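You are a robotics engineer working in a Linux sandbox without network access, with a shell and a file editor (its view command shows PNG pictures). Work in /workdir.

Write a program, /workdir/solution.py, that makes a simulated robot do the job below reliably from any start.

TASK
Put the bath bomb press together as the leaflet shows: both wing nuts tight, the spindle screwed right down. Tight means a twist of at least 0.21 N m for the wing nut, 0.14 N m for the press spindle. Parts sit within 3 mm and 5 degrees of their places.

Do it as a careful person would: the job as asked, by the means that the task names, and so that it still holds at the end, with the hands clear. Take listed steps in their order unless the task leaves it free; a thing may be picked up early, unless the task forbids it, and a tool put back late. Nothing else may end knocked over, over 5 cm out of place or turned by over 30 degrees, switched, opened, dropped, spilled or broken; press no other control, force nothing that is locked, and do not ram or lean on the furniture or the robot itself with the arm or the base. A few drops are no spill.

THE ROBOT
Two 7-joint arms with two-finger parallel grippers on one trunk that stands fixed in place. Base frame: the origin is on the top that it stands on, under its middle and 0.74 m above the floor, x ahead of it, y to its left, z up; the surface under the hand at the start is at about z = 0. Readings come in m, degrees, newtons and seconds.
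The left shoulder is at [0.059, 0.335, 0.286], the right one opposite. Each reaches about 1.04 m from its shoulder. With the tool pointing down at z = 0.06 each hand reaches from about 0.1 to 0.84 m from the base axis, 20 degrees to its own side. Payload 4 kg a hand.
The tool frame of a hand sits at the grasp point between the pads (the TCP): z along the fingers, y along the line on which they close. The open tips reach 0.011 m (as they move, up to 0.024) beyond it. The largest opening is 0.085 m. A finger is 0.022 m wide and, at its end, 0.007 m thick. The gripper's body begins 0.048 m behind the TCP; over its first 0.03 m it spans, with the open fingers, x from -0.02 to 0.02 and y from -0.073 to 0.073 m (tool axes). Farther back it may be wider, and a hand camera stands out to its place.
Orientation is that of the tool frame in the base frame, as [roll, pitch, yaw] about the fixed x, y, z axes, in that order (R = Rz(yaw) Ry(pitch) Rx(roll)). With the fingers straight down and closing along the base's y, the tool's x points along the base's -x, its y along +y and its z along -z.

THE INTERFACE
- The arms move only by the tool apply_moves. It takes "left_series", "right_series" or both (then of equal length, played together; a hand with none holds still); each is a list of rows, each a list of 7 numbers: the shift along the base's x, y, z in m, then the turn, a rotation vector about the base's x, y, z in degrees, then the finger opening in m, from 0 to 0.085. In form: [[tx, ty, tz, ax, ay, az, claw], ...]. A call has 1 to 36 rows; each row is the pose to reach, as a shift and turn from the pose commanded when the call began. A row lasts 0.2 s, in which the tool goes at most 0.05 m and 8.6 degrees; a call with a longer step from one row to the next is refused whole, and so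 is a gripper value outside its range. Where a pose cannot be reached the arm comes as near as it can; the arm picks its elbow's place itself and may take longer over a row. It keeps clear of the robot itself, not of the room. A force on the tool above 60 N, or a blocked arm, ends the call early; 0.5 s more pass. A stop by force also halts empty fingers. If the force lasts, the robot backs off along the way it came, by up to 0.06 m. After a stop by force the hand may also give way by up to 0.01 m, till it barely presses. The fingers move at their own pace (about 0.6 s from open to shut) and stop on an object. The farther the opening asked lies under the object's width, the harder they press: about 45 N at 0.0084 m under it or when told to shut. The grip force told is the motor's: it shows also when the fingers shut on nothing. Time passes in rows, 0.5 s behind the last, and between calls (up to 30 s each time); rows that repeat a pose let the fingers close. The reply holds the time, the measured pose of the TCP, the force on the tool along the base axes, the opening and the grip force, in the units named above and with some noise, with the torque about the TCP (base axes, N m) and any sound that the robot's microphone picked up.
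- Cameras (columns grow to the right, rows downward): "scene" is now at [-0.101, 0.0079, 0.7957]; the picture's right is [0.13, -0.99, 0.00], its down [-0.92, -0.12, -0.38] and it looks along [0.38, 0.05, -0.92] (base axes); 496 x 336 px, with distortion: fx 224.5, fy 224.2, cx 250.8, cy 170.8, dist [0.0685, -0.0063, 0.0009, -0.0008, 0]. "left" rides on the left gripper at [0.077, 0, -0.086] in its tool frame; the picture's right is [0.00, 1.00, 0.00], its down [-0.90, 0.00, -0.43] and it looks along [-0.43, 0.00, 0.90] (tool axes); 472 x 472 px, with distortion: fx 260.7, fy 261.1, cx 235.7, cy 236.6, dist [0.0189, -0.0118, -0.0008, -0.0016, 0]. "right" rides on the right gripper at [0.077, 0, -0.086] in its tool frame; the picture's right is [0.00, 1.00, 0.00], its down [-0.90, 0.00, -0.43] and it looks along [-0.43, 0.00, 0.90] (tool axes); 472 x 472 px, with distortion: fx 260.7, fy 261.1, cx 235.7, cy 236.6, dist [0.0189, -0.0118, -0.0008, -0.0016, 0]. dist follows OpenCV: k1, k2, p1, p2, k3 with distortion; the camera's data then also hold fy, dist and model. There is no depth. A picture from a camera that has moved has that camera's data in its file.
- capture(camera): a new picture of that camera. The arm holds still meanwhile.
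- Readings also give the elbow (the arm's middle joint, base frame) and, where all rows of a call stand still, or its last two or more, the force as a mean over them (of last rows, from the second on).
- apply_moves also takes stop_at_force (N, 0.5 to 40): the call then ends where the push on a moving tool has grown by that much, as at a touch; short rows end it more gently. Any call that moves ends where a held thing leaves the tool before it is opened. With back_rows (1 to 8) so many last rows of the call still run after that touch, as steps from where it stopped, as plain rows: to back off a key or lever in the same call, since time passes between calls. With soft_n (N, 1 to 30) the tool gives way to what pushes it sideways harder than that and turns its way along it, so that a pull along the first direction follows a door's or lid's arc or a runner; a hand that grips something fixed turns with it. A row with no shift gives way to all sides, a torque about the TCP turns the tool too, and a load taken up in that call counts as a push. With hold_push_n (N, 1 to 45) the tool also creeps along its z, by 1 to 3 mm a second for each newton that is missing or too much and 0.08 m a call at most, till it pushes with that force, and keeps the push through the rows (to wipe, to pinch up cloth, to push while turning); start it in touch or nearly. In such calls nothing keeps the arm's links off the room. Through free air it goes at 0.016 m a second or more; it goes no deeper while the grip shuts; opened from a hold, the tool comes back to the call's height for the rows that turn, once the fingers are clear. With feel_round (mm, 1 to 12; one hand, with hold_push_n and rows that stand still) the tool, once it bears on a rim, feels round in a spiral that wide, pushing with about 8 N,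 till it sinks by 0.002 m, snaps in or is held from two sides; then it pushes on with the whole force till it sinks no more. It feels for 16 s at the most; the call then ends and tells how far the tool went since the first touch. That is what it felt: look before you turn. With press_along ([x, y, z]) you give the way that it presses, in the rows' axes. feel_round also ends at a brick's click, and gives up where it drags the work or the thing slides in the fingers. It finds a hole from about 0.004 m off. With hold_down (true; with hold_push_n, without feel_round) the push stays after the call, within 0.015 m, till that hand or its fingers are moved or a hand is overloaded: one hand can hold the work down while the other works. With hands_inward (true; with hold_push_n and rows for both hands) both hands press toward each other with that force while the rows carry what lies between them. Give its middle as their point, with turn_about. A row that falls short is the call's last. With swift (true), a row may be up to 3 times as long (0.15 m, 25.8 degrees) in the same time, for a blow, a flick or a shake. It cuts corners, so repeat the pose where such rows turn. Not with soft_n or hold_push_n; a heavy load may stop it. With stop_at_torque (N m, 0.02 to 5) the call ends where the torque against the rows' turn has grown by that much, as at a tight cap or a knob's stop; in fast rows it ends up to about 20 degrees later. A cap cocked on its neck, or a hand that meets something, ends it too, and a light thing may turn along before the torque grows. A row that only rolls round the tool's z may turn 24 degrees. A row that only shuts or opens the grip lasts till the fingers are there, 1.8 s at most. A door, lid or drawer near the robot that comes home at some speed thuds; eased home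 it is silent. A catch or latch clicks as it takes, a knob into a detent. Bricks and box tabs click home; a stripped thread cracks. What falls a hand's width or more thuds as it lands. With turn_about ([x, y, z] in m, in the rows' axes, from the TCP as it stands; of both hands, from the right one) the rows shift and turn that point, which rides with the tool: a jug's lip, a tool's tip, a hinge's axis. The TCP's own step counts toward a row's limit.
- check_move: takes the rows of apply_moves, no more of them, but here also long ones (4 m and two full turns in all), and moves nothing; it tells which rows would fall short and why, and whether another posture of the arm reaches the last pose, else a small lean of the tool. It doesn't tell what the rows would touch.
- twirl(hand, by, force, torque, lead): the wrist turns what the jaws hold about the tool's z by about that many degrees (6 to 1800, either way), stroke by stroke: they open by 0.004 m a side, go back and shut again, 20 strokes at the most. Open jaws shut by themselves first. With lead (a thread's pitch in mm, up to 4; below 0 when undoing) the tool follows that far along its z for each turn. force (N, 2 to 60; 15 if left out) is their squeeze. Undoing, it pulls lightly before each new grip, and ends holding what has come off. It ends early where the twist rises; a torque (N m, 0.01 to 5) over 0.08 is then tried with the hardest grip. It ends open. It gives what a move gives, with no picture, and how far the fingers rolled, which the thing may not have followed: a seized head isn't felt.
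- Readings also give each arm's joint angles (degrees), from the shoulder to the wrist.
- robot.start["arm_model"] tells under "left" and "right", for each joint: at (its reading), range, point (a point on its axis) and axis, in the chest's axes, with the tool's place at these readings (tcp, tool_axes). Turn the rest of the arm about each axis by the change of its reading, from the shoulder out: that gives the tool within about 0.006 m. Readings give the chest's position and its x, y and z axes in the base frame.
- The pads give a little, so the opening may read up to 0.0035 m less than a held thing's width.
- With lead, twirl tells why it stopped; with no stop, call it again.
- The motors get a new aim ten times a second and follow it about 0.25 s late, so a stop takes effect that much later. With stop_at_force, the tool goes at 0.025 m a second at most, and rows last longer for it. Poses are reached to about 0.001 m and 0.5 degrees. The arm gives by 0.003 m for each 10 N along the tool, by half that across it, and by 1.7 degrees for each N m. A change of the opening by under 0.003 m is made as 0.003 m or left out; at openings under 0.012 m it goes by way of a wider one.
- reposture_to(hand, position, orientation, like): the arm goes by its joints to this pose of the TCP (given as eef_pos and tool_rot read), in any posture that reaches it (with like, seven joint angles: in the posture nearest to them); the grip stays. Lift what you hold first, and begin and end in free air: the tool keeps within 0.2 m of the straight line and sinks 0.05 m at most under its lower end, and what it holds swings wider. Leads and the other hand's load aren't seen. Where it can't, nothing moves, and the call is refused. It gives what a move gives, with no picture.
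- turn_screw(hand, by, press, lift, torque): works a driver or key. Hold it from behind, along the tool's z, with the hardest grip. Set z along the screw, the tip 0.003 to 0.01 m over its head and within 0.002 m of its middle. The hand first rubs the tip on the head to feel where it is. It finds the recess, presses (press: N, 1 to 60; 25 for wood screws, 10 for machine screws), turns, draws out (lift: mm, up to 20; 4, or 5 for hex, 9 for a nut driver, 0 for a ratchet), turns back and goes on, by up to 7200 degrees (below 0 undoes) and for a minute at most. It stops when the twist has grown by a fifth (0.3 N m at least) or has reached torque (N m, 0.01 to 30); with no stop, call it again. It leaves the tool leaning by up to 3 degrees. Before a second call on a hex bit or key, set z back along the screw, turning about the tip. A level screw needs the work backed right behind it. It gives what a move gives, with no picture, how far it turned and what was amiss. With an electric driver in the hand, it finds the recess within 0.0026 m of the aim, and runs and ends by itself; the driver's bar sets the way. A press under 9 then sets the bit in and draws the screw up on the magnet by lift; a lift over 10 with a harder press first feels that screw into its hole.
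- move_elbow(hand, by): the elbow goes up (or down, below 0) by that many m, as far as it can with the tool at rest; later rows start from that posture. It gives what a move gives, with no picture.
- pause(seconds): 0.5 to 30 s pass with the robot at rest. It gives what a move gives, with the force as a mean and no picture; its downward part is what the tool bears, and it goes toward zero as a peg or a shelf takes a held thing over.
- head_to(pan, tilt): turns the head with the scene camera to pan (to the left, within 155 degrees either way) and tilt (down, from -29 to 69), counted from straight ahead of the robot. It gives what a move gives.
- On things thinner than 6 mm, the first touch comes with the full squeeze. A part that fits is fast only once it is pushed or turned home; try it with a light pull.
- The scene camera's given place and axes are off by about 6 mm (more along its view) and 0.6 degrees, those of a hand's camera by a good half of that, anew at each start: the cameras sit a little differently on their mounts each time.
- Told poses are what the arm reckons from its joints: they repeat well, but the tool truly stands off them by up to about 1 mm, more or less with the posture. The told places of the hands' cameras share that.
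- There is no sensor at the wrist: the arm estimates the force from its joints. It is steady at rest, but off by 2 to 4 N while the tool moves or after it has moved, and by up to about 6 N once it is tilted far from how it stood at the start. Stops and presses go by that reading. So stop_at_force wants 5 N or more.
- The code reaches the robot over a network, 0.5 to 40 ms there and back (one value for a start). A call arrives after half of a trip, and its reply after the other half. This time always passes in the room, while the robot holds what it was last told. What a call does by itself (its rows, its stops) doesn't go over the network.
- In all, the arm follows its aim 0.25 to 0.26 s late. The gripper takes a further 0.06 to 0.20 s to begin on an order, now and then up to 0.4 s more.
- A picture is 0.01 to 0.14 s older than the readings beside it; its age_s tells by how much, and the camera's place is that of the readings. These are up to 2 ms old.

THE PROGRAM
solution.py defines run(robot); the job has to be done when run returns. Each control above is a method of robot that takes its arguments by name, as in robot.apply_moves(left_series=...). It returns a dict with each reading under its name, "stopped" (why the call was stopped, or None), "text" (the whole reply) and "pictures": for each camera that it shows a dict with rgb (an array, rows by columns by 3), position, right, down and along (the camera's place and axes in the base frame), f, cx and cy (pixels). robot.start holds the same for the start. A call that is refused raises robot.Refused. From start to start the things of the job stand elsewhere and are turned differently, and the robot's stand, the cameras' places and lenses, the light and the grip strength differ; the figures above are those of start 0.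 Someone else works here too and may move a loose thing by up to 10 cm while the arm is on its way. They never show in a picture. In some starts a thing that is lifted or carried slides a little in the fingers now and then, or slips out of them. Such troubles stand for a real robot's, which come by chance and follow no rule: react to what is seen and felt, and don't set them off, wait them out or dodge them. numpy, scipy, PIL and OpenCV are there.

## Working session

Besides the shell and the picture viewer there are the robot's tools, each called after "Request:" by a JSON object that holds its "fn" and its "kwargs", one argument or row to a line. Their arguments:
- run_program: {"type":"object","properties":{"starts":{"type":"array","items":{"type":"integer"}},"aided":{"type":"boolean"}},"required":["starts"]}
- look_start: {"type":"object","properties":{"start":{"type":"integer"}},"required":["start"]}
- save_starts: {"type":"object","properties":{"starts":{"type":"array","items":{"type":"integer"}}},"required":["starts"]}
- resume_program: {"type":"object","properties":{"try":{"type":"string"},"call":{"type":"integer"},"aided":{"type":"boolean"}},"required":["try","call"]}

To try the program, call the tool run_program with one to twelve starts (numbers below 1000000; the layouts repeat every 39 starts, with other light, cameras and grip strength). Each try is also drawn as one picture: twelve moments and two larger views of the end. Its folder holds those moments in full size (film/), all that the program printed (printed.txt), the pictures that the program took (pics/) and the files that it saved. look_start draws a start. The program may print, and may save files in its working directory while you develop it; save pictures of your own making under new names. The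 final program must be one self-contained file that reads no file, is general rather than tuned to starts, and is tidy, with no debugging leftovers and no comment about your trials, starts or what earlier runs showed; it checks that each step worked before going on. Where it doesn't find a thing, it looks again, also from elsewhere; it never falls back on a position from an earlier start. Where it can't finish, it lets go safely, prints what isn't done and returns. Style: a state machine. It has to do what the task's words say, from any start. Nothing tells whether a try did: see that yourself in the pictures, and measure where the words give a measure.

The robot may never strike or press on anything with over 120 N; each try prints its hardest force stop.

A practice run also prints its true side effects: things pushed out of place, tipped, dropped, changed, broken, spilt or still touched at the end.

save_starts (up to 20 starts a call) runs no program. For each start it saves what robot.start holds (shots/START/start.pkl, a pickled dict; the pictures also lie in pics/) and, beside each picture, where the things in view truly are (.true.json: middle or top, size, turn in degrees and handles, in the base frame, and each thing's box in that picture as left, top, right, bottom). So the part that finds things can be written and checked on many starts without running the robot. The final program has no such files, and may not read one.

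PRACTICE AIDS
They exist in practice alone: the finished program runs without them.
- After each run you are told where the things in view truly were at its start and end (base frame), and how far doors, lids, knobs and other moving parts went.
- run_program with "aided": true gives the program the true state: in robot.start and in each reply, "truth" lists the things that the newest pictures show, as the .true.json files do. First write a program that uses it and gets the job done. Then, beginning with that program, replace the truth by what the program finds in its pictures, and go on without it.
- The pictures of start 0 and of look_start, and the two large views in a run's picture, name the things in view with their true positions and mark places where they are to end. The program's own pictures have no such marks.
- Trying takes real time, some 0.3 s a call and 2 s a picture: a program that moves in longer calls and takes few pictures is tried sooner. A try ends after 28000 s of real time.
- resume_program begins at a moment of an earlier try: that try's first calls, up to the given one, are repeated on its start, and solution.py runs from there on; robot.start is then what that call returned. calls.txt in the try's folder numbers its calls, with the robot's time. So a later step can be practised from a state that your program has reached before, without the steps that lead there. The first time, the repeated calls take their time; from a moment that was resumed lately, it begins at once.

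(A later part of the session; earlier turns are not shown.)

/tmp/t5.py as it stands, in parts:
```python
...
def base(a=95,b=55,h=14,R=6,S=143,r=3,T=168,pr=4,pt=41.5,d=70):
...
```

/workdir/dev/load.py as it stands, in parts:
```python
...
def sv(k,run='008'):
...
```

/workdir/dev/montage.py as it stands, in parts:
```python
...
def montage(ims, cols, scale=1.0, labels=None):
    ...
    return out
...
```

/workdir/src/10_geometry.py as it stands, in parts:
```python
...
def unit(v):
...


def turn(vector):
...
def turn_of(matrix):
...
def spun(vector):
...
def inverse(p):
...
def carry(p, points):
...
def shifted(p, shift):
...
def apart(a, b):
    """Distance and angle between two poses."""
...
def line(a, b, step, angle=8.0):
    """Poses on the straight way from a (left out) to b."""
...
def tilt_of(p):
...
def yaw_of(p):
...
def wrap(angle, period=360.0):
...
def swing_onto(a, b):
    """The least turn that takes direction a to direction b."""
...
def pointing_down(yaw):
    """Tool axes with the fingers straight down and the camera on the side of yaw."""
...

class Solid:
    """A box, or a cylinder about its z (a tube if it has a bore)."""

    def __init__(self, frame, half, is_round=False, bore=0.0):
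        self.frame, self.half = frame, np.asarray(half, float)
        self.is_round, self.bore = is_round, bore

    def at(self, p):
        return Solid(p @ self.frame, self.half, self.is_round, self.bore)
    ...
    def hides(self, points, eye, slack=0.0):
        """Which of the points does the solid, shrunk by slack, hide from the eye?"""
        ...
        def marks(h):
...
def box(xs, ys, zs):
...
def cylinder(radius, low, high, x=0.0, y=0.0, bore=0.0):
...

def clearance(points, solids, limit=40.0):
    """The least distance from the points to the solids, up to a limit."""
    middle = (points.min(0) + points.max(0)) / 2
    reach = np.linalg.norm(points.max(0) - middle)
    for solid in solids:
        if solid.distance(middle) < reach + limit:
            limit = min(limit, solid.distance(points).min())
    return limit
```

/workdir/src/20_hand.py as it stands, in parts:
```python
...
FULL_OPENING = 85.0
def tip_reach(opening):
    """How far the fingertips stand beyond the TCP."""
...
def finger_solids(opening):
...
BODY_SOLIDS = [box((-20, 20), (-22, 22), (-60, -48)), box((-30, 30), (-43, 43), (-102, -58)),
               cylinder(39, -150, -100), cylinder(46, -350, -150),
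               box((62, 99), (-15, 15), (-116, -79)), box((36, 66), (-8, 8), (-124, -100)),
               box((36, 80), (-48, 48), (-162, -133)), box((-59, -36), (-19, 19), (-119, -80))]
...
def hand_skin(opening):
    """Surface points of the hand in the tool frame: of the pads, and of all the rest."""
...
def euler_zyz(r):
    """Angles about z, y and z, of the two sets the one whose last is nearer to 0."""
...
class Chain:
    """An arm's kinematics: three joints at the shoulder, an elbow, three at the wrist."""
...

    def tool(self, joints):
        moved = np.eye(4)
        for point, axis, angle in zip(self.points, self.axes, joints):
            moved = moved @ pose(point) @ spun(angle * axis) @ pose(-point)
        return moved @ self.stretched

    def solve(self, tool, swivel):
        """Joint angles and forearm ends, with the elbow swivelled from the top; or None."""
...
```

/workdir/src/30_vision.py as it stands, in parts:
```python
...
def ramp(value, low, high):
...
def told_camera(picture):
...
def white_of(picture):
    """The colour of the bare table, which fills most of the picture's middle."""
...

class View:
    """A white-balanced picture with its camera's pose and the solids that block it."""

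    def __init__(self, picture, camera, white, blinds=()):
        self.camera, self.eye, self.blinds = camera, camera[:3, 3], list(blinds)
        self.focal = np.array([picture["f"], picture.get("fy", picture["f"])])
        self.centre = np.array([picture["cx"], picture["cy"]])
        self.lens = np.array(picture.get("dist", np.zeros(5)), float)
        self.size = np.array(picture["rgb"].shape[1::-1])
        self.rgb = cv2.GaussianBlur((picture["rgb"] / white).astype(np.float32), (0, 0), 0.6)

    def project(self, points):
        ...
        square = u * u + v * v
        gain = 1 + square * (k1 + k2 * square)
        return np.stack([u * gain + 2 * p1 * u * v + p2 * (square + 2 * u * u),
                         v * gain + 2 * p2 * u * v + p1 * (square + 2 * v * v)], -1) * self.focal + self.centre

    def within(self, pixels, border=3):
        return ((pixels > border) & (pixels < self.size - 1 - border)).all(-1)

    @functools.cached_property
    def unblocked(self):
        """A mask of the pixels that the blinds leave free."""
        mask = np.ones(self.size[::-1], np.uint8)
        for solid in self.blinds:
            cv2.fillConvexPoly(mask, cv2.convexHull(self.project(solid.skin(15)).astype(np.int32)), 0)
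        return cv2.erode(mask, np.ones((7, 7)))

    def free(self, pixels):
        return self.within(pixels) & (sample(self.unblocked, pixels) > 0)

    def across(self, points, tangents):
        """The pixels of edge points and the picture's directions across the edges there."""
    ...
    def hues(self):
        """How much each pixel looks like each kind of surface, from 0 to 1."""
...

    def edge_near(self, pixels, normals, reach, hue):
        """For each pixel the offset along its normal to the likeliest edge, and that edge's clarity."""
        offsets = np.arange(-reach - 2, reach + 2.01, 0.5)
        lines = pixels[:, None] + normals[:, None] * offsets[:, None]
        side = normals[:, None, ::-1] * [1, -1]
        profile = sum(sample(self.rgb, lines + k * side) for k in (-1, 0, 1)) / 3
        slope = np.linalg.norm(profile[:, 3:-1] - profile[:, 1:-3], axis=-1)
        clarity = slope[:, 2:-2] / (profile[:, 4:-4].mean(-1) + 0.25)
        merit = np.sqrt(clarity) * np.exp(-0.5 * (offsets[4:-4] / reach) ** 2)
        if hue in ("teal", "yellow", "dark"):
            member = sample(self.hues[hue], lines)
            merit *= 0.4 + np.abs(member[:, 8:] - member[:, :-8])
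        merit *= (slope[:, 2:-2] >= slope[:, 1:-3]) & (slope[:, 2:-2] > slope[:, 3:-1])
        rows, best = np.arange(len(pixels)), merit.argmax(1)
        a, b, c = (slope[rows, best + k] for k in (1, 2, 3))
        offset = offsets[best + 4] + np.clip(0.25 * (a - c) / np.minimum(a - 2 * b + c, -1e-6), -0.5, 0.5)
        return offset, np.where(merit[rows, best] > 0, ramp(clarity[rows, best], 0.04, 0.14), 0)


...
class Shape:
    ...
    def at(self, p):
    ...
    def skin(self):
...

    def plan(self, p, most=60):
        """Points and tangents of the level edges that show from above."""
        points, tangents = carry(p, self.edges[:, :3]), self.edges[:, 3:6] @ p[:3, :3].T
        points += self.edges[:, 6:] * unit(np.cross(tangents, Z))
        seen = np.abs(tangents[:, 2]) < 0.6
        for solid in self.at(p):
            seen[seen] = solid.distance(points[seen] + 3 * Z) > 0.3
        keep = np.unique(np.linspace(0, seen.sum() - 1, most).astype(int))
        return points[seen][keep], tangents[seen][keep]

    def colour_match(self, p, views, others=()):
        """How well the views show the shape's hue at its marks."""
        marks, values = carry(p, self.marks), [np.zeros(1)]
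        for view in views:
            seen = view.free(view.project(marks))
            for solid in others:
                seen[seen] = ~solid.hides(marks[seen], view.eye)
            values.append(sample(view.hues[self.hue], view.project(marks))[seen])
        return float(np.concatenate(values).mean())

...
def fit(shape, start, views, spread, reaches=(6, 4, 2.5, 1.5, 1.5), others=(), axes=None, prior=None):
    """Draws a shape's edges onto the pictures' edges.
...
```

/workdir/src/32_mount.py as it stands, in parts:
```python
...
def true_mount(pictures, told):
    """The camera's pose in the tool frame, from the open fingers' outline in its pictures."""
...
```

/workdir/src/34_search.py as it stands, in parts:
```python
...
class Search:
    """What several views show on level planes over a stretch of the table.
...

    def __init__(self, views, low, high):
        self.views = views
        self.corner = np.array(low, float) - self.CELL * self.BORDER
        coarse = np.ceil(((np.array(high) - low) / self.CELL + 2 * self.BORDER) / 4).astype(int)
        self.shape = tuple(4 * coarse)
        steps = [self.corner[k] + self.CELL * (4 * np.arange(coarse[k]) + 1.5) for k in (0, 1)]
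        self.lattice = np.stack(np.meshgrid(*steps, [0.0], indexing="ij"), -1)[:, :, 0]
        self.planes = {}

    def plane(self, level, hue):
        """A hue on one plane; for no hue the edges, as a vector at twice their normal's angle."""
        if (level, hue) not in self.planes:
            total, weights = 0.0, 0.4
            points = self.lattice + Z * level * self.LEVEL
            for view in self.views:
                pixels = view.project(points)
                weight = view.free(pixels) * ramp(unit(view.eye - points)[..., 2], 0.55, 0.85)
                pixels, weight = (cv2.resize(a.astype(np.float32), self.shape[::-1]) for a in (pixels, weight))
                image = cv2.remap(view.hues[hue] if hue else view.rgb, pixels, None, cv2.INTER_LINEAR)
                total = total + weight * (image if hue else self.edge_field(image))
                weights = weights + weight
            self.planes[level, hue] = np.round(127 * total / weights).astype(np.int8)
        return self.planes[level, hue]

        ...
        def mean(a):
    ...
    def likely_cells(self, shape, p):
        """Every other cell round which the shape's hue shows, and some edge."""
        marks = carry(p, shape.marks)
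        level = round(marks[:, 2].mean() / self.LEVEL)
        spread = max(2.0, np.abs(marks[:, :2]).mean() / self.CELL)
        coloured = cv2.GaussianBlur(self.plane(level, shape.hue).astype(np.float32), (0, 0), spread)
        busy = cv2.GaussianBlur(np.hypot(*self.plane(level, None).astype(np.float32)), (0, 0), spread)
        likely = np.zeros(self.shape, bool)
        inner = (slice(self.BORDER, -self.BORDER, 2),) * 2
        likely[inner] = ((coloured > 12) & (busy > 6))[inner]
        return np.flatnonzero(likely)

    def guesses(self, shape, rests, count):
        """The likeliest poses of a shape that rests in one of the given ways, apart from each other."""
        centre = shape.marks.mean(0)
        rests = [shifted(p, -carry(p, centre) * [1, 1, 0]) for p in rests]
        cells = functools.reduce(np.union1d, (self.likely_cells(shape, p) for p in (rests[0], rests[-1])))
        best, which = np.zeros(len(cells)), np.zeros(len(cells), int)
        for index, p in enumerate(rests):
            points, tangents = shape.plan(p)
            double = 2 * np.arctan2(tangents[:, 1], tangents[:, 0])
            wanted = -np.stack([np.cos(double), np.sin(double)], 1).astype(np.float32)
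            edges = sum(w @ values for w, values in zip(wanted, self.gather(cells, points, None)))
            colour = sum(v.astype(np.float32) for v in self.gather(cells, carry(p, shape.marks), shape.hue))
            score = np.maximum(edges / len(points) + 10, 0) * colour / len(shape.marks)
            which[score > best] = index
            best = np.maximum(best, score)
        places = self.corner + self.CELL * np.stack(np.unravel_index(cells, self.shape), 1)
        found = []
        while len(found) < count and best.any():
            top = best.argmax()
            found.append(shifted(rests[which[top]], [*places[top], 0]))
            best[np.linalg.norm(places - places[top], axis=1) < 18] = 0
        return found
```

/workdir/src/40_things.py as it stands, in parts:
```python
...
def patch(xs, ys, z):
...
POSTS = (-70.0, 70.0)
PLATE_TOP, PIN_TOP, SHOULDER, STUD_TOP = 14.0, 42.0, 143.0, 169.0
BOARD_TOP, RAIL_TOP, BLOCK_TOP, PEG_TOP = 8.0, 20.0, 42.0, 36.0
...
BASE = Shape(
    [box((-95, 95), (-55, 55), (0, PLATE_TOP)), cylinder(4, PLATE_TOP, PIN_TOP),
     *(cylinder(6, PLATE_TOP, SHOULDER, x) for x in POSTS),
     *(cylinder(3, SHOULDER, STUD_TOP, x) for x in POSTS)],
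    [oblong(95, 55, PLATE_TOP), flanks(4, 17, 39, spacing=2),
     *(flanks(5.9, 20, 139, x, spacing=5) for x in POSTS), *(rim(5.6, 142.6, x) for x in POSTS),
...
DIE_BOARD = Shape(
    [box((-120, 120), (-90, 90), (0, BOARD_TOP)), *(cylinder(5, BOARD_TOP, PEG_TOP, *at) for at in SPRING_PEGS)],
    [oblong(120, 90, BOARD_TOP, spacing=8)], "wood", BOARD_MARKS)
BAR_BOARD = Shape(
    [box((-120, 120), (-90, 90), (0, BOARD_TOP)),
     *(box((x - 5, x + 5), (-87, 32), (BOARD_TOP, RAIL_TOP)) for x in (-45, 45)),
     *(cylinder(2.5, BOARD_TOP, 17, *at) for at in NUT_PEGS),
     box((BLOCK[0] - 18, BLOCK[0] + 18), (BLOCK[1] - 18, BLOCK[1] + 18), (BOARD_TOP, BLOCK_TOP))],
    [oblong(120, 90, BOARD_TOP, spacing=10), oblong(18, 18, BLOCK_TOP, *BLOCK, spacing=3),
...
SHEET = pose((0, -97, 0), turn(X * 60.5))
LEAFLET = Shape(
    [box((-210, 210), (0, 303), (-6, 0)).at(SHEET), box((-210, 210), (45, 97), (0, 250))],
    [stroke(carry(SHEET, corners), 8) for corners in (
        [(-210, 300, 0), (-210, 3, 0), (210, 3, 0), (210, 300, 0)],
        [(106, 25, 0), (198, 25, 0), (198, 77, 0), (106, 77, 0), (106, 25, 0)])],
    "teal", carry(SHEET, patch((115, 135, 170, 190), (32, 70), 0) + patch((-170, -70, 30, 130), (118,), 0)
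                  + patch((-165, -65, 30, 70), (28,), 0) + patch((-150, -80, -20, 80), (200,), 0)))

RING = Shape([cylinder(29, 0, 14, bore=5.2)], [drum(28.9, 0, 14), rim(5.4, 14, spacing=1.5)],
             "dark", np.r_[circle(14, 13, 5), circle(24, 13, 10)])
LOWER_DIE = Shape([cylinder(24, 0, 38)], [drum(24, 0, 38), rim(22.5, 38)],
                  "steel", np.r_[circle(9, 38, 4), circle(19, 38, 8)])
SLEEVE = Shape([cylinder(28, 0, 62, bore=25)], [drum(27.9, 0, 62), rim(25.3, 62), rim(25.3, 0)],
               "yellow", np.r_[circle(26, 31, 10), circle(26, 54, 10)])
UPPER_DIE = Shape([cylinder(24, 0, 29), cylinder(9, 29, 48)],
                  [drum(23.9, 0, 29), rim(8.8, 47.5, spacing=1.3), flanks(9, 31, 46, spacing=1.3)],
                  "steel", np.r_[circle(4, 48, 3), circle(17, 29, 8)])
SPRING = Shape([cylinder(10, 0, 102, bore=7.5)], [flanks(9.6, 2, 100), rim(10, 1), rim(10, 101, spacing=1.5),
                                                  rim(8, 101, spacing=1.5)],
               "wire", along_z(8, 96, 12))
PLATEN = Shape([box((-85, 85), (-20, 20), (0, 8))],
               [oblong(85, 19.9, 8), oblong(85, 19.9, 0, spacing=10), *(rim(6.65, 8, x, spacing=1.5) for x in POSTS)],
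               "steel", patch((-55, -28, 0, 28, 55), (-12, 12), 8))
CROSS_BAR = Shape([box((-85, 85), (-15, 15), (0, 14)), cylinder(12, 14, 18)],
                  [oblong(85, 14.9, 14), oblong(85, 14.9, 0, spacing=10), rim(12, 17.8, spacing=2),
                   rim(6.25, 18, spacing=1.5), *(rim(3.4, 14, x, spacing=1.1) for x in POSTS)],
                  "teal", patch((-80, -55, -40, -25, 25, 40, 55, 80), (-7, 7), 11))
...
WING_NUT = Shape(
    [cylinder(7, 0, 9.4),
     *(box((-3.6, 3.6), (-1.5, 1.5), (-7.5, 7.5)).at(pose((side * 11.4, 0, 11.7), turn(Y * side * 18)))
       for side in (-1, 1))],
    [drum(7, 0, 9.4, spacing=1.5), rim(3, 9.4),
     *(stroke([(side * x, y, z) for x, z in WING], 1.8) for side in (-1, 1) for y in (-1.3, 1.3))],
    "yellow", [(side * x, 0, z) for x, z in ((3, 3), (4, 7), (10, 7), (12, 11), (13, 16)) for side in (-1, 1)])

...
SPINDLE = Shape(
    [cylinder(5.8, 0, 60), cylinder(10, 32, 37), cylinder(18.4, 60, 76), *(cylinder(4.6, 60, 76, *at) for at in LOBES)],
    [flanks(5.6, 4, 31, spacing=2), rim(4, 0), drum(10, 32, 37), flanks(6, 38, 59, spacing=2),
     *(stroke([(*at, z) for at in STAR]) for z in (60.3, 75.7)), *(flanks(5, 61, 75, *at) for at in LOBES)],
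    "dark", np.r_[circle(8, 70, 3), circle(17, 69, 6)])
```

```bash
cd /workdir; python3 - <<'EOF'
s=open('src/20_hand.py').read()
i=s.index('    def tool(self, joints):')
s=s[:i]+'''    def solve(self, tool):
        """Joint angles and the forearm's ends, with the elbow at its top; None if out of reach."""
        wrist = tool[:3, 3] - self.hand * tool[:3, 2]
        span = np.linalg.norm(wrist - self.shoulder)
        along = (wrist - self.shoulder) / span
        foot = (self.upper ** 2 - self.fore ** 2 + span ** 2) / (2 * span)
        if foot >= self.upper:
            return None
        elbow = self.shoulder + along * foot + unit(Z - along * along[2]) * math.sqrt(self.upper ** 2 - foot ** 2)
        upper, fore = unit(elbow - self.shoulder), unit(wrist - elbow)
        hinge = unit(np.cross(upper, fore))
        at_shoulder = np.stack([np.cross(hinge, upper), hinge, upper], 1)
        at_elbow = np.stack([np.cross(hinge, fore), hinge, fore], 1)
        at_wrist = at_elbow.T @ tool[:3, :3] @ self.stretched[:3, :3].T
        bend = math.degrees(math.acos(np.clip(upper @ fore, -1, 1)))
        joints = np.r_[euler_zyz(at_shoulder), bend, -euler_zyz(at_wrist.T)[::-1]]
        return joints * self.signs, elbow, wrist

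    def slack(self, joints):
        """Degrees left to the nearest end of a joint's range, or to a straight elbow or wrist."""
        room = np.minimum(joints - self.limits[:, 0], self.limits[:, 1] - joints)
        return min(*room[:6], room[6] / 2, joints[3] - 20, joints[5] - 8)
'''
open('src/20_hand.py','w').write(s)

s=open('src/10_geometry.py').read()
s=s.replace('''def clearance(points, solids, limit=40.0):''','''def rod(a, b, radius):
    return Solid(pose((a + b) / 2, swing_onto(Z, unit(b - a))), (radius, radius, np.linalg.norm(b - a) / 2), True)


def clearance(points, solids, limit=40.0):''')
s=s.replace('''class Solid:''','''def lean_and_yaw(tool):
    """A tool's axes as a yaw while pointing down, followed by a lean (a rotation vector)."""
    lean = swing_onto(-Z, tool[:3, 2])
    return turn_of(lean), yaw_of(lean.T @ tool[:3, :3])


def about(point, vector):
    """The motion that turns things about a point."""
    return pose(point) @ spun(vector) @ pose(-np.asarray(point))


class Solid:''',1)
open('src/10_geometry.py','w').write(s)

s=open('src/34_search.py').read()
s=s.replace('''    def __init__(self, views, low, high):
        self.views = views
''','''    def __init__(self, views, low, high, screens):
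        self.views, self.screens = views, screens
''')
s=s.replace('''                weight = view.free(pixels) * ramp(unit(view.eye - points)[..., 2], 0.55, 0.85)
''','''                weight = view.free(pixels) * ramp(unit(view.eye - points)[..., 2], 0.55, 0.85)
                for solid in self.screens:
                    weight[weight > 0] *= ~solid.hides(points[weight > 0], view.eye)
''')
s=s.replace('''    def guesses(self, shape, rests, count):
        """The likeliest poses of a shape that rests in one of the given ways, apart from each other."""''','''    def guesses(self, shape, rests, count, taken):
        """The likeliest poses of a shape that rests in one of the ways, outside the taken solids."""''')
s=s.replace('''        best, which = np.zeros''','''        places = self.corner + self.CELL * np.stack(np.unravel_index(cells, self.shape), 1)
        for solid in taken:
            vacant = solid.distance(np.c_[places, np.full(len(cells), carry(rests[0], centre)[2])]) > 3
            cells, places = cells[vacant], places[vacant]
        best, which = np.zeros''')
s=s.replace('''        places = self.corner + self.CELL * np.stack(np.unravel_index(cells, self.shape), 1)
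        found = []''','''        found = []''')
s=s.replace('''        level = round(marks[:, 2].mean() / self.LEVEL)
        spread = max(2.0, np.abs(marks[:, :2]).mean() / self.CELL)
        coloured''','''        level = round(marks[:, 2].mean() / self.LEVEL)
        spread = max(2.0, np.abs(marks[:, :2]).mean() / self.CELL)
        coloured''')
s=s.replace("(coloured > 12) & (busy > 6)","(coloured > 6) & (busy > 4)")
open('src/34_search.py','w').write(s)

s=open('src/40_things.py').read()
s=s.replace('''        [(-210, 300, 0), (-210, 3, 0), (210, 3, 0), (210, 300, 0)],''','''        [(-210, 100, 0), (-210, 3, 0), (210, 3, 0), (210, 100, 0)],''')
s=s.replace('''    "teal", carry(SHEET, patch((115, 135, 170, 190), (32, 70), 0) + patch((-170, -70, 30, 130), (118,), 0)
                  + patch((-165, -65, 30, 70), (28,), 0) + patch((-150, -80, -20, 80), (200,), 0)))''','''    "teal", carry(SHEET, patch((115, 135, 170, 190), (32, 70), 0) + patch((-168, -135, -68, -35, 28, 72), (30,), 0)
                  + patch((-170, -70, 30, 130), (120,), 0)))''')
open('src/40_things.py','w').write(s)
EOF
cat > src/45_parts.py <<'EOF'
class Grip(typing.NamedTuple):
    """The pads take a part on both sides of a point of its axis."""
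    height: float
    width: float
    yaws: tuple
    overlaps: tuple  # how far the fingertips may reach past that point, best first

    def tool(self, yaw, pitch, overlap):
        """The tool's pose in the part's frame."""
        return (pose(Z * self.height, turn(Z * yaw) @ turn(Y * pitch) @ pointing_down(0))
                @ pose(Z * (overlap - tip_reach(self.width))))


class Kind(typing.NamedTuple):
    """A kind of part and how it goes into the press; heights are of its foot over the base's."""
    shape: Shape
    grips: tuple
    entry: float  # where it first meets the press
    seat: float
    period: float = 0.0  # the turn after which it looks the same, 0 if it is round
    flips: bool = False  # whether it is the same upside down
    usual: tuple = ((0, 0),)  # tilt and roll of the ways in which it is likely to lie
    fallen: tuple = ()  # and of those after a fall
    floors: tuple = (0.0, BOARD_TOP)
    twist: float = 0.0  # N m that make a threaded part tight


ALL_ROUND = tuple(range(0, 360, 15))
ON_AN_EDGE = ((0, 0), (13, 0))
KINDS = {
    "riser ring": Kind(RING, (Grip(7, 58, ALL_ROUND, (5, 2, -1)),), PIN_TOP, 14, flips=True,
                       usual=ON_AN_EDGE, fallen=((30, 0), (90, 0))),
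    "lower die": Kind(LOWER_DIE, (Grip(21, 48, ALL_ROUND, (13, 7)),), PIN_TOP, 28,
                      usual=ON_AN_EDGE, fallen=((90, 0), (180, 0))),
    "sleeve": Kind(SLEEVE, (Grip(44, 56, ALL_ROUND, (15, 7)),), 66, 28, flips=True,
                   usual=ON_AN_EDGE, fallen=((90, 0),)),
    "upper die": Kind(UPPER_DIE, (Grip(40, 18, ALL_ROUND, (8.5, 5, 2)), Grip(16, 48, ALL_ROUND, (10, 5))), 90, 66,
                      usual=ON_AN_EDGE, fallen=((90, 0), (130, 0), (180, 0))),
    "spring": Kind(SPRING, (Grip(94, 20, ALL_ROUND, (6, 3)),), STUD_TOP, 14, flips=True, fallen=((90, 0),)),
    "platen": Kind(PLATEN, (Grip(4, 40, (0, 180), (10, 2.5, 0)),), STUD_TOP, 116, 180, flips=True,
                   floors=(RAIL_TOP, 0.0)),
    "cross bar": Kind(CROSS_BAR, (Grip(7, 30, (0, 180), (11, 5, 2)),), STUD_TOP, SHOULDER, 180,
                      floors=(RAIL_TOP, 0.0)),
    "wing nut": Kind(WING_NUT, (Grip(5, 14, (0, 180), (3,)), Grip(13.5, 33, (90, 270), (8, 5, 3, 1))),
                     STUD_TOP, 157, 180, usual=((0, 0), (90, 0), (90, 15), (90, -15)), twist=0.21),
    "spindle": Kind(SPINDLE, (Grip(68, 41, tuple(range(0, 360, 60)), (13, 8)),
                              Grip(68, 48, tuple(range(30, 360, 60)), (13, 8))),
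                    161, 129, 60, usual=((0, 0), (90, 0), (76, 0)), fallen=((180, 0), (90, 30), (76, 30)),
                    twist=0.14)}

# The leaflet's steps: the part and its place along the base.
STEPS = (("riser ring", 0.0), ("lower die", 0.0), ("sleeve", 0.0), ("upper die", 0.0),
         *(("spring", x) for x in POSTS), ("platen", 0.0), ("cross bar", 0.0),
         *(("wing nut", x) for x in POSTS), ("spindle", 0.0))


def rests(shape, ways, floors, period):
    """Poses in which a shape rests on the floors, turned in steps that the search can tell apart."""
    step = np.clip(400 / np.abs(shape.skin[:, :2]).max(), 3.0, 15.0)
    poses = []
    for tilt, roll in ways:
        lying = spun(X * tilt) @ spun(Z * roll)
        low = carry(lying, shape.skin)[:, 2].min()
        yaws = np.arange(0, 360, 45 if 0 < tilt < 45 else min(step, 10)) if tilt % 180 else np.arange(0, period or 1, step)
        poses += [shifted(spun(Z * yaw) @ lying, Z * (floor - low)) for yaw in yaws for floor in floors]
    return poses
EOF
cat > src/50_arm.py <<'EOF'
# ---------------------------------------------------------------- moving an arm

JOINT_SLACK = 5.0


class Setback(Exception):
    """A step did not go as it should; the state machine looks again and retries."""


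def rows_of(poses, start, opening):
    """Rows for the poses; their turns go on past a half turn without a jump."""
    rows, last = [], np.zeros(3)
    for p in poses:
        vector = turn_of(p[:3, :3] @ start[:3, :3].T)
        last = min(vector, vector - 360 * unit(vector), key=lambda v: np.linalg.norm(v - last))
        rows.append([*((p[:3, 3] - start[:3, 3]) / 1000).tolist(), *last.tolist(), opening / 1000])
    return rows


def paced(corners, step):
    """The way through the corners as rows no longer than step."""
    fine = [p for pair in itertools.pairwise(corners) for p in line(*pair, step / 4, 2.0)]
    kept = [corners[0]]
    for here, after in itertools.pairwise(fine):
        distance, swing = apart(after, kept[-1])
        if distance > step or swing > 8.0:
            kept.append(here)
    return [*kept[1:], corners[-1]]


def hand_gap(tool, opening, solids, limit=25.0):
    """How near the hand comes to the solids; the pads, being placed exactly, count 4 mm more."""
    pads, rest = hand_skin(round(opening))
    return min(clearance(carry(tool, pads), solids, limit - 4) + 4, clearance(carry(tool, rest), solids, limit))


class Arm:
    def __init__(self, rig, side):
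        self.rig, self.side = rig, side
        start = rig.robot.start
        chest = pose(1000 * np.array(start["chest position"]), np.array(start["chest axes"]).T)
        self.chain = Chain(start["arm_model"][side], chest)
        self.outward = 1.0 if side == "left" else -1.0
        self.home = pose((300, self.outward * 540, 330), pointing_down(self.outward * 50))
        self.opening = FULL_OPENING
        self.mount = self.white = None

    def reading(self, name):
        return np.array(self.rig.readings[f"{self.side}_{name}"], float)

    @property
    def pose(self):
        axes = Rotation.from_euler("xyz", self.reading("tool_rot"), degrees=True).as_matrix()
        return pose(1000 * self.reading("eef_pos"), axes)

    @property
    def width(self):
        return 1000 * float(self.reading("gripper_width"))

    @property
    def solids(self):
        tool, elbow = self.pose, 1000 * self.reading("elbow")
        wrist = tool[:3, 3] - self.chain.hand * tool[:3, 2]
        hand = [solid.at(tool) for solid in finger_solids(self.width) + BODY_SOLIDS]
        return [*hand, rod(wrist, elbow, 55), rod(elbow, self.chain.shoulder, 55)]

    def snap(self):
        return self.rig.robot.capture(camera=self.side)["pictures"][self.side], self.pose, self.width

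    def calibrate(self, snaps):
        """Learns the camera's place and colour cast from pictures taken with the fingers open."""
        pictures = [picture for picture, _, _ in snaps]
        self.mount, seen = true_mount(pictures, inverse(snaps[0][1]) @ told_camera(pictures[0]))
        self.white = np.median([white_of(picture) for picture in pictures], 0)
        return seen > 0.5

    def view(self, snap=None):
        picture, tool, width = snap or self.snap()
        blinds = [solid.at(tool) for solid in finger_solids(width) + BODY_SOLIDS[:2]]
        return View(picture, tool @ self.mount, self.white, blinds)

    def play(self, poses, **options):
        """Goes through the poses, one a row; tells why it stopped, if it did."""
        aim = self.pose
        while poses:
            rows = rows_of(poses[:36], aim, self.opening)
            stopped = self.rig.call("apply_moves", **{self.side + "_series": rows}, **options)
            if stopped:
                return stopped
            aim, poses = poses[:36][-1], poses[36:]
        return None

    def move(self, goal, step=20.0, **options):
        return self.play(line(self.pose, goal, step), **options)

    def settle(self, goal):
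        """Takes up the small error that a move leaves."""
        for _ in range(3):
            distance, swing = apart(self.pose, goal)
            if (distance < 0.25 and swing < 0.2) or self.play([*line(self.pose, goal, 8.0), goal]):
                return

    def set_opening(self, opening):
        self.opening = float(np.clip(opening, 0, FULL_OPENING))
        self.play([self.pose])

    def can_play(self, poses):
        every = math.ceil(len(poses) / 36)
        rows = rows_of(poses[::-1][::every][::-1], self.pose, self.opening)
        try:
            reply = self.rig.robot.check_move(**{self.side + "_series": rows})
        except self.rig.robot.Refused:
            return False
        return "short" not in reply["text"]

    def slack(self, tools, solids=()):
        """The degrees that the joints have to spare on the way through the poses; below 0 if none."""
        least, last = 90.0, None
        for tool in tools:
            solved = self.chain.solve(tool)
            if solved is None or (last is not None and np.abs(solved[0] - last).max() > 120):
                return -1.0
            last, elbow, wrist = solved
            least = min(least, self.chain.slack(last) - JOINT_SLACK)
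            if least < 0 or clearance(np.linspace(elbow, wrist, 8), solids, 70) < 60:
                return -1.0
        return least

    def crossing(self, a, b):
        """Poses straight from a to b, with the hand turning the way that its last joint allows."""
        (lean_a, yaw_a), (lean_b, yaw_b) = lean_and_yaw(a), lean_and_yaw(b)
        bearings = [math.degrees(math.atan2(*(p[:3, 3] - self.chain.hand * p[:3, 2] - self.chain.shoulder)[1::-1]))
                    for p in (a, b)]
        likely = bearings[1] - bearings[0] - self.chain.solve(b)[0][6] + self.reading("joint angles")[6]
        swing = likely + wrap(yaw_b - yaw_a - likely)
        count = 2 + int((abs(swing) + np.linalg.norm(lean_b - lean_a)) / 20)
        return [pose(a[:3, 3] + share * (b[:3, 3] - a[:3, 3]),
                     turn(lean_a + share * (lean_b - lean_a)) @ pointing_down(yaw_a + share * swing))
                for share in np.linspace(0, 1, count)]

    def routes(self, goal, solids, load):
        """Clear ways to the goal, lowest first: up, across and down."""
        opening = max(self.opening, self.width)

        def gap(tool):
            hand = hand_gap(tool, opening, solids)
            return hand if load is None else min(hand, clearance(carry(tool, load), solids, 25) + 8)

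        start = self.pose
        margin = min(18.0, gap(start) - 1.5, gap(goal) - 1.5)
        for height in np.arange(min(start[2, 3], goal[2, 3]), 460, 25):
            a, b = (shifted(p, Z * max(0, height - p[2, 3])) for p in (start, goal))
            if self.chain.solve(b) is None:
                continue
            corners = [start, *self.crossing(a, b), goal]
            way = paced(corners, 14.0)
            ends = [min(apart(p, start)[0], apart(p, goal)[0]) for p in way]
            if all(gap(p) >= min(18.0, max(margin, end / 6)) for p, end in zip(way, ends)):
                yield corners

    def travel(self, goal, solids, then=(), load=None):
        """Goes round the solids to the goal, in a posture that also serves the poses after it."""
        if self.chain.solve(goal) is None:
            raise Setback(f"the {self.side} arm cannot reach its goal")
        for corners in itertools.islice(self.routes(goal, solids, load), 0, 12, 2):
            way = paced(corners, 40.0 if load is None else 28.0)
            if self.can_play([*way, *then]):
                self.play(way)
                break
        else:
            self.detour(goal, solids, then, load)
        distance, swing = apart(self.pose, goal)
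        if distance > 5 or swing > 3:
            raise Setback(f"the {self.side} arm did not arrive")

    def detour(self, goal, solids, then, load):
        """Changes the posture high above the work, then comes down to the goal."""
        a, b = (shifted(p, Z * max(0, 360 - p[2, 3])) for p in (self.pose, goal))
        solved = self.chain.solve(b)
        if solved is None or self.move(a):
            return
        angles = Rotation.from_matrix(b[:3, :3]).as_euler("xyz", degrees=True)
        try:
            self.rig.call("reposture_to", hand=self.side, position=(b[:3, 3] / 1000).tolist(),
                          orientation=angles.tolist(), like=solved[0].tolist())
        except self.rig.robot.Refused:
            return
        way = line(self.pose, goal, 28.0)
        if self.can_play([*way, *then]):
            self.play(way)


class Rig:
    """The robot, with its newest readings."""

    def __init__(self, robot):
        self.robot, self.readings = robot, robot.start
        self.arms = (Arm(self, "left"), Arm(self, "right"))

    def other(self, arm):
        return self.arms[arm is self.arms[0]]

    def call(self, name, **arguments):
        self.readings = getattr(self.robot, name)(**arguments)
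        return self.readings["stopped"]
EOF
cat > src/60_scene.py <<'EOF'
# ---------------------------------------------------------------- what stands where

TABLE = box((-1000, 2000), (-1500, 1500), (-100, 0))
TRUNK = [cylinder(48, 0, 110), cylinder(35, 110, 900), cylinder(52, 0, 340, 59, 335), cylinder(52, 0, 340, 59, -335)]
WORKSPACE = ((80, -520), (620, 660))
FLAT = (6, 6, 1.5, 0.3, 0.3, 4)
LOOSE = (5, 5, 4, 8, 8, 10)


class Thing:
    def __init__(self, name, shape):
        self.name, self.shape, self.pose = name, shape, None

    @property
    def solids(self):
        return [] if self.pose is None else self.shape.at(self.pose)

    @property
    def middle(self):
        return carry(self.pose, self.shape.middle)


class Part(Thing):
    def __init__(self, name):
        super().__init__(name, KINDS[name].shape)
        self.kind, self.in_press = KINDS[name], False

    def squared(self, p):
        """Of the poses that look like p, the most upright; a round part's y comes to lie level."""
        if self.kind.flips and p[2, 2] < 0:
            p = p @ about(self.shape.middle, X * 180)
        if self.kind.period == 0 and tilt_of(p) > 0.1:
            p = p @ spun(Z * math.degrees(math.atan2(p[2, 1], p[2, 0])))
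        return p


class Scene:
    def __init__(self):
        self.base, self.leaflet = Thing("base", BASE), Thing("leaflet", LEAFLET)
        self.bar_board, self.die_board = Thing("bar board", BAR_BOARD), Thing("die board", DIE_BOARD)
        self.parts = [Part(name) for name, _ in STEPS]

    def solids(self, without=None):
        things = [self.base, self.leaflet, self.bar_board, self.die_board, *self.parts]
        return [TABLE, *TRUNK, *(s for thing in things if thing is not without for s in thing.solids)]

    def screens(self, thing, reach=260.0):
        """The solids near a thing that may hide it."""
        return [s for s in self.solids(thing)[1:] if s.distance(thing.middle) < reach]

    def put_base(self, p):
        """Sets the base's pose; what sits in the press goes with it."""
        for part in self.parts:
            if part.in_press:
                part.pose = p @ inverse(self.base.pose) @ part.pose
        self.base.pose = p

    def judge(self, thing, start, views, spread, reaches=(4, 3, 2, 1.5)):
        """Fits a thing; gives how well the views bear it out, and its pose."""
        others = [s for s in self.solids(thing)[1:] if s.distance(carry(start, thing.shape.middle)) < 200]
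        found = fit(thing.shape, start, views, spread, reaches, others)
        return found.support * thing.shape.colour_match(found.pose, views, others), found.pose

    def best(self, thing, search, poses, spread, taken):
        judged = [self.judge(thing, guess, search.views, spread)
                  for guess in search.guesses(thing.shape, poses, 4, taken)]
        return max(judged, key=lambda j: j[0], default=(0.0, None))

    def find_base(self, search):
        merit, p = self.best(self.base, search, rests(BASE, [(0, 0)], [0], 180), FLAT, self.leaflet.solids)
        if merit > 0.2:
            if self.base.pose is not None and p[:3, 0] @ self.base.pose[:3, 0] < 0:
                p = p @ spun(Z * 180)
            self.put_base(p)
        return merit > 0.2

    def find_part(self, part, search):
        kind = part.kind
        taken = [*TRUNK, *self.leaflet.solids]
        for other in self.parts:
            if other is not part and other.pose is not None:
                taken += [Solid(s.frame, s.half, s.is_round) for s in other.solids]
        merit, p = self.best(part, search, rests(kind.shape, kind.usual, kind.floors, kind.period), LOOSE, taken)
        if merit < 0.3 and kind.fallen:
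            fallen = self.best(part, search, rests(kind.shape, kind.fallen, kind.floors, kind.period), LOOSE, taken)
            merit, p = max((merit, p), fallen, key=lambda j: j[0])
        part.pose = part.squared(p) if merit > 0.18 else None
        return part.pose is not None

    def read(self, views):
        """Finds everything that is not in the press yet, the surest things first."""
        if self.leaflet.pose is None:
            search = Search(views, (380, -300), (680, 420), TRUNK)
            facing = [spun(Z * yaw) for yaw in range(-120, -59, 2)]
            merit, p = self.best(self.leaflet, search, facing, FLAT, [])
            self.leaflet.pose = p if merit > 0.1 else None
        search = Search(views, *WORKSPACE, TRUNK + self.leaflet.solids)
        self.find_base(search)
        loose = [part for part in self.parts if not part.in_press]
        for part in loose:
            part.pose = None
        order = ("cross bar", "platen", "sleeve", "spindle", "riser ring", "upper die", "lower die", "spring", "wing nut")
        for part in sorted(loose, key=lambda part: order.index(part.name)):
            self.find_part(part, search)
        self.bar_board.pose = self.die_board.pose = None
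        for board, period in ((self.bar_board, 360), (self.die_board, 180)):
            merit, p = self.best(board, search, rests(board.shape, [(0, 0)], [0], period), FLAT, self.bar_board.solids)
            board.pose = p if merit > 0.15 else None
        if self.die_board.pose is not None:
            springs = [part.pose[:3, 3] for part in loose if part.name == "spring" and part.pose is not None]
            self.die_board.pose = min(
                (self.die_board.pose, self.die_board.pose @ spun(Z * 180)),
                key=lambda p: sum(clearance(foot[None], DIE_BOARD.at(p)[1:]) for foot in springs) - p[0, 1])
EOF
python3 - <<'EOF'
s=open('/workdir/src/30_vision.py').read()
s=s.replace('''    def plan(self, p, most=60):''','''    @functools.cached_property
    def middle(self):
        return (self.skin.min(0) + self.skin.max(0)) / 2

    def plan(self, p, most=60):''')
open('/workdir/src/30_vision.py','w').write(s)
EOF
cat > dev/tsurvey.py <<'EOF'
exec(open('/workdir/dev/load.py').read())
NAMES={'base':'press base','leaflet':'leaflet','bar board':'bar and nut board','die board':'die and spring board','riser ring':'riser ring','lower die':'lower die','sleeve':'mould sleeve','upper die':'upper die','spring':'return spring','platen':'press platen','cross bar':'cross bar','wing nut':'wing nut','spindle':'press spindle'}
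for a in sys.argv[1:]:
    run,k=a.split(':'); V,T=sv(k,run); sc=Scene(); M={}
    ob=sc.best
    def best(th,*a): r=ob(th,*a); M[id(th)]=max(M.get(id(th),0),r[0]); return r
    sc.best=best; t=time.time(); sc.read(V); o=f'{k} {time.time()-t:.0f}s'
    for th in [sc.leaflet,sc.base,sc.bar_board,sc.die_board,*sc.parts]:
        if th.pose is None: o+=f' {th.name[:5]}:NONE({M[id(th)]:.2f})'; continue
        u=min(T[NAMES[th.name]],key=lambda u:np.linalg.norm(th.middle[:2]-1000*np.array(u['centre'][:2])))
        e=np.linalg.norm(th.middle-1000*np.array(u['centre'])); dt=abs(tilt_of(th.pose)-u['tilt'])
        dy=abs(wrap(yaw_of(th.pose)-u['yaw'])) if 'board' in th.name or th.name=='leaflet' else 0
        o+=f' {th.name[:5]}:{M[id(th)]:.2f}'+(f'(e{e:.0f},t{dt:.0f},y{dy:.0f})' if e>4 or dt>6 or dy>4 else '')
    print(o,flush=True)
EOF
python3 dev/tsurvey.py 008:1 008:2 008:3 008:16
```

```text
1 9s leafl:0.22(e13,t0,y0) base:0.33 bar b:0.40 die b:0.28 riser:0.51(e4,t7,y0) lower:0.47(e7,t2,y0) sleev:0.33 upper:0.52 sprin:0.37 sprin:0.35 plate:0.68 cross:0.74 wing :0.25 wing :0.20 spind:0.56
2 9s leafl:0.22(e19,t0,y0) base:0.52 bar b:0.46 die b:0.35 riser:0.51 lower:0.47 sleev:0.42 upper:0.57 sprin:0.45(e6,t3,y0) sprin:0.37 plate:0.63 cross:0.65 wing :0.47 wing :NONE(0.18) spind:0.57
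3 9s leafl:NONE(0.03) base:0.44 bar b:0.43 die b:0.35 riser:0.61 lower:0.41(e6,t1,y0) sleev:0.31 upper:0.43 sprin:0.34 sprin:0.35(e591,t87,y0) plate:0.58 cross:0.66 wing :0.33 wing :0.27 spind:0.54
16 9s leafl:0.39 base:0.50 bar b:0.44 die b:0.31(e6,t0,y0) riser:0.65 lower:0.47 sleev:0.44 upper:0.49 sprin:0.47 sprin:0.52(e561,t82,y0) plate:0.59 cross:0.71 wing :NONE(0.06) wing :NONE(0.06) spind:0.47
```

```bash
cd /workdir; cat > /tmp/t10.py <<'EOF'
exec(open('/workdir/dev/load.py').read())
ims=[]
for k,name,vs,hue in ((16,'wing nut',(3,4,5),'yellow'),(1,'wing nut',(3,4,5),'yellow'),(3,'return spring',(0,1,2),'wire')):
    V,T=sv(k); c=1000*np.mean([t['centre'] for t in T[name]],0)
    for i in vs:
        v=V[i]; u=v.project(c); x0,y0=np.clip(u-45,0,382).astype(int)
        a=np.clip(v.rgb[y0:y0+90,x0:x0+90,::-1]*190,0,255).astype(np.uint8); h=(v.hues[hue][y0:y0+90,x0:x0+90]*255).astype(np.uint8)
        ims+=[a,h]
cv2.imwrite('/tmp/a.png',montage(ims,6,3.2))
EOF
python3 /tmp/t10.py
```

```text
(no output)
```

View /tmp/a.png

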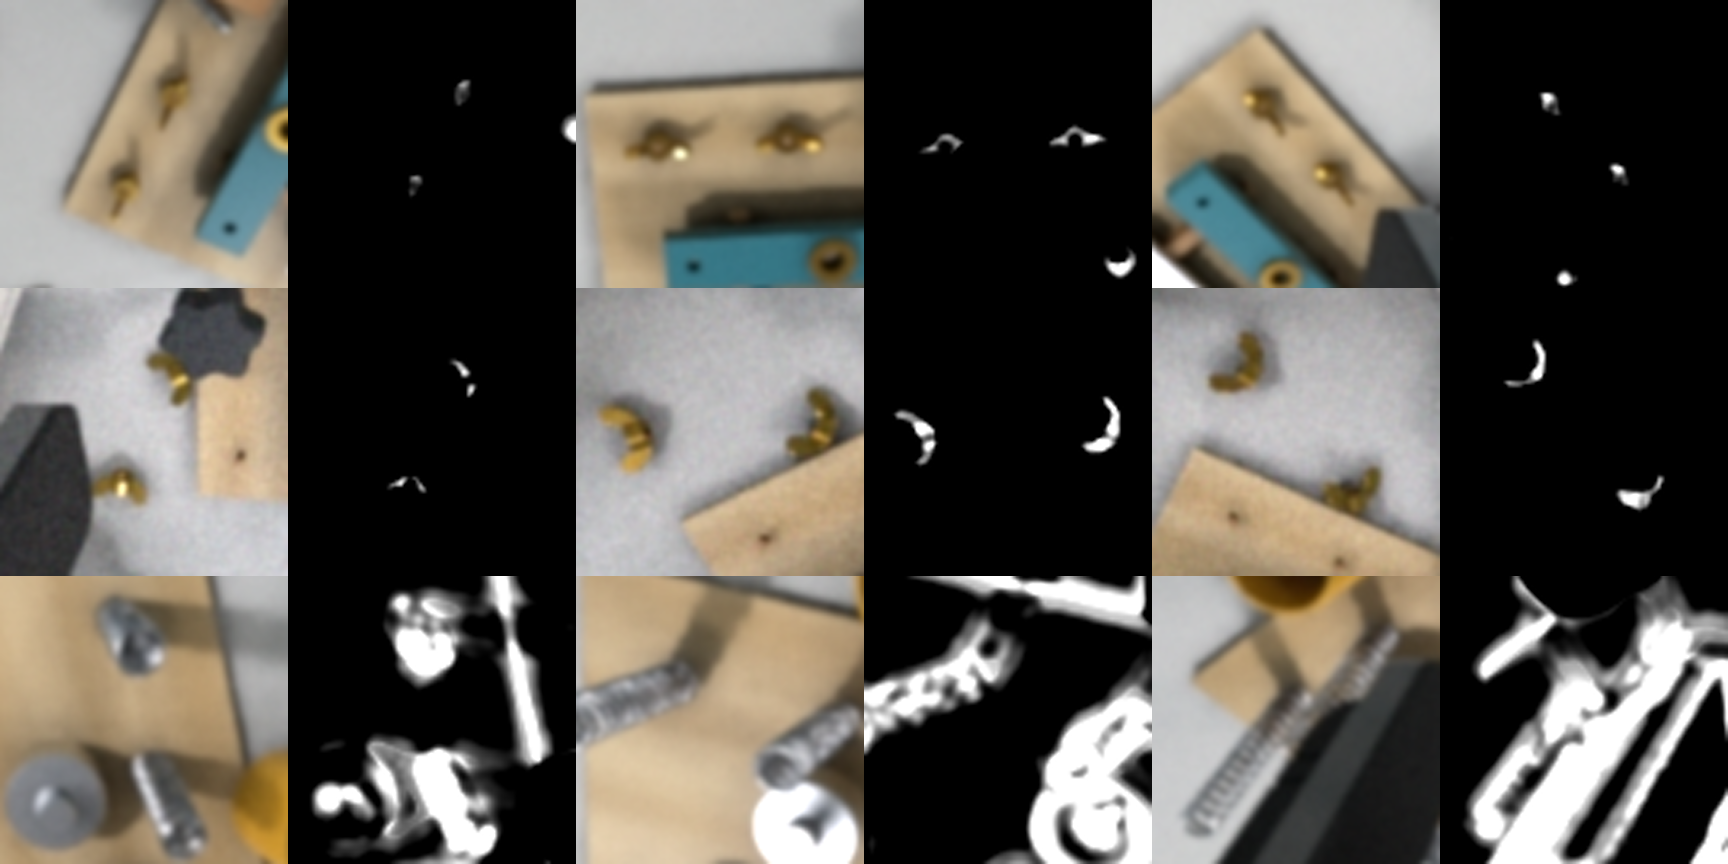

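```bash
cd /workdir; python3 - <<'EOF'
s=open('src/30_vision.py').read()
i=s.index('    @functools.cached_property\n    def hues'); j=s.index('    def edge_near')
s=s[:i]+'''    def hue(self, name):
        """How much each pixel looks like a kind of surface, from 0 to 1."""
        if name not in self.hues:
            self.hues[name] = hue_map(self.rgb, name)
        return self.hues[name]

'''+s[j:]
s=s.replace('''class View:''','''def hue_map(rgb, name):
    red, green, blue = cv2.split(cv2.GaussianBlur(rgb, (0, 0), 0.6))
    light = (red + green + blue) / 3
    warm = (red - blue) / (red + blue + 0.06)
    golden = (green - blue) / (green + blue + 0.05)
    grey = ramp(np.abs(warm), 0.24, 0.12)
    if name == "teal":
        return ramp((green + blue - 2 * red) / (green + blue + 2 * red + 0.12), 0.08, 0.2)
    if name == "yellow":
        return ramp(golden, 0.28, 0.4) * ramp(warm, 0.2, 0.3)
    if name == "brass":
        around = cv2.medianBlur((255 * np.clip(golden, 0.1, 0.24)).astype(np.uint8), 41) / np.float32(255)
        return ramp(golden - around, 0.04, 0.14) * ramp(warm, 0.15, 0.25)
    if name == "wood":
        return ramp(warm, 0.10, 0.18) * ramp(golden, 0.42, 0.32)
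    if name == "dark":
        return grey * ramp(light, 0.52, 0.38)
    if name == "wire":
        speckle = np.sqrt(np.abs(cv2.cornerMinEigenVal(rgb.mean(-1), 7))) / (light + 0.2)
        return ramp(np.abs(warm), 0.3, 0.18) * ramp(speckle, 0.008, 0.025)
    return grey * ramp(light, 0.15, 0.3)


class View:''')
s=s.replace("        self.size = np.array(picture","        self.hues = {}\n        self.size = np.array(picture")
s=s.replace("self.hues[hue], lines","self.hue(hue), lines").replace("view.hues[self.hue]","view.hue(self.hue)").replace('("teal", "yellow", "dark")','("teal", "yellow", "brass", "dark")')
open('src/30_vision.py','w').write(s)
s=open('src/34_search.py').read().replace("view.hues[hue]","view.hue(hue)"); open('src/34_search.py','w').write(s)
s=open('src/40_things.py').read().replace('''    "yellow", [(side * x''','''    "brass", [(side * x'''); open('src/40_things.py','w').write(s)
s=open('src/60_scene.py').read().replace("merit < 0.3 and kind.fallen","merit < 0.18 and kind.fallen").replace("if merit > 0.18 else","if merit > 0.13 else"); open('src/60_scene.py','w').write(s)
EOF
python3 dev/tsurvey.py 008:1 008:2 008:3 008:16
```

```text
1 13s leafl:0.24(e13,t0,y0) base:0.33 bar b:0.40 die b:0.28 riser:0.52 lower:0.47(e7,t2,y0) sleev:0.32 upper:0.52 sprin:0.44 sprin:0.38(e9,t3,y0) plate:0.68 cross:0.74 wing :0.55 wing :0.44 spind:0.56
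2 11s leafl:0.26(e13,t0,y0) base:0.52 bar b:0.46 die b:0.35 riser:0.51 lower:0.47 sleev:0.41 upper:0.57 sprin:0.45(e8,t1,y0) sprin:0.37 plate:0.63 cross:0.65 wing :0.57 wing :0.26(e8,t3,y0) spind:0.57
3 9s leafl:NONE(0.03) base:0.45 bar b:0.43 die b:0.35 riser:0.62 lower:0.41(e6,t1,y0) sleev:0.31 upper:0.43 sprin:0.39 sprin:0.30 plate:0.58 cross:0.66 wing :0.47 wing :0.35 spind:0.53
16 11s leafl:0.39 base:0.50 bar b:0.44 die b:0.31(e6,t0,y0) riser:0.65 lower:0.47 sleev:0.44 upper:0.49 sprin:0.51 sprin:0.37 plate:0.59 cross:0.71 wing :0.40(e1,t11,y0) wing :0.31 spind:0.47
```

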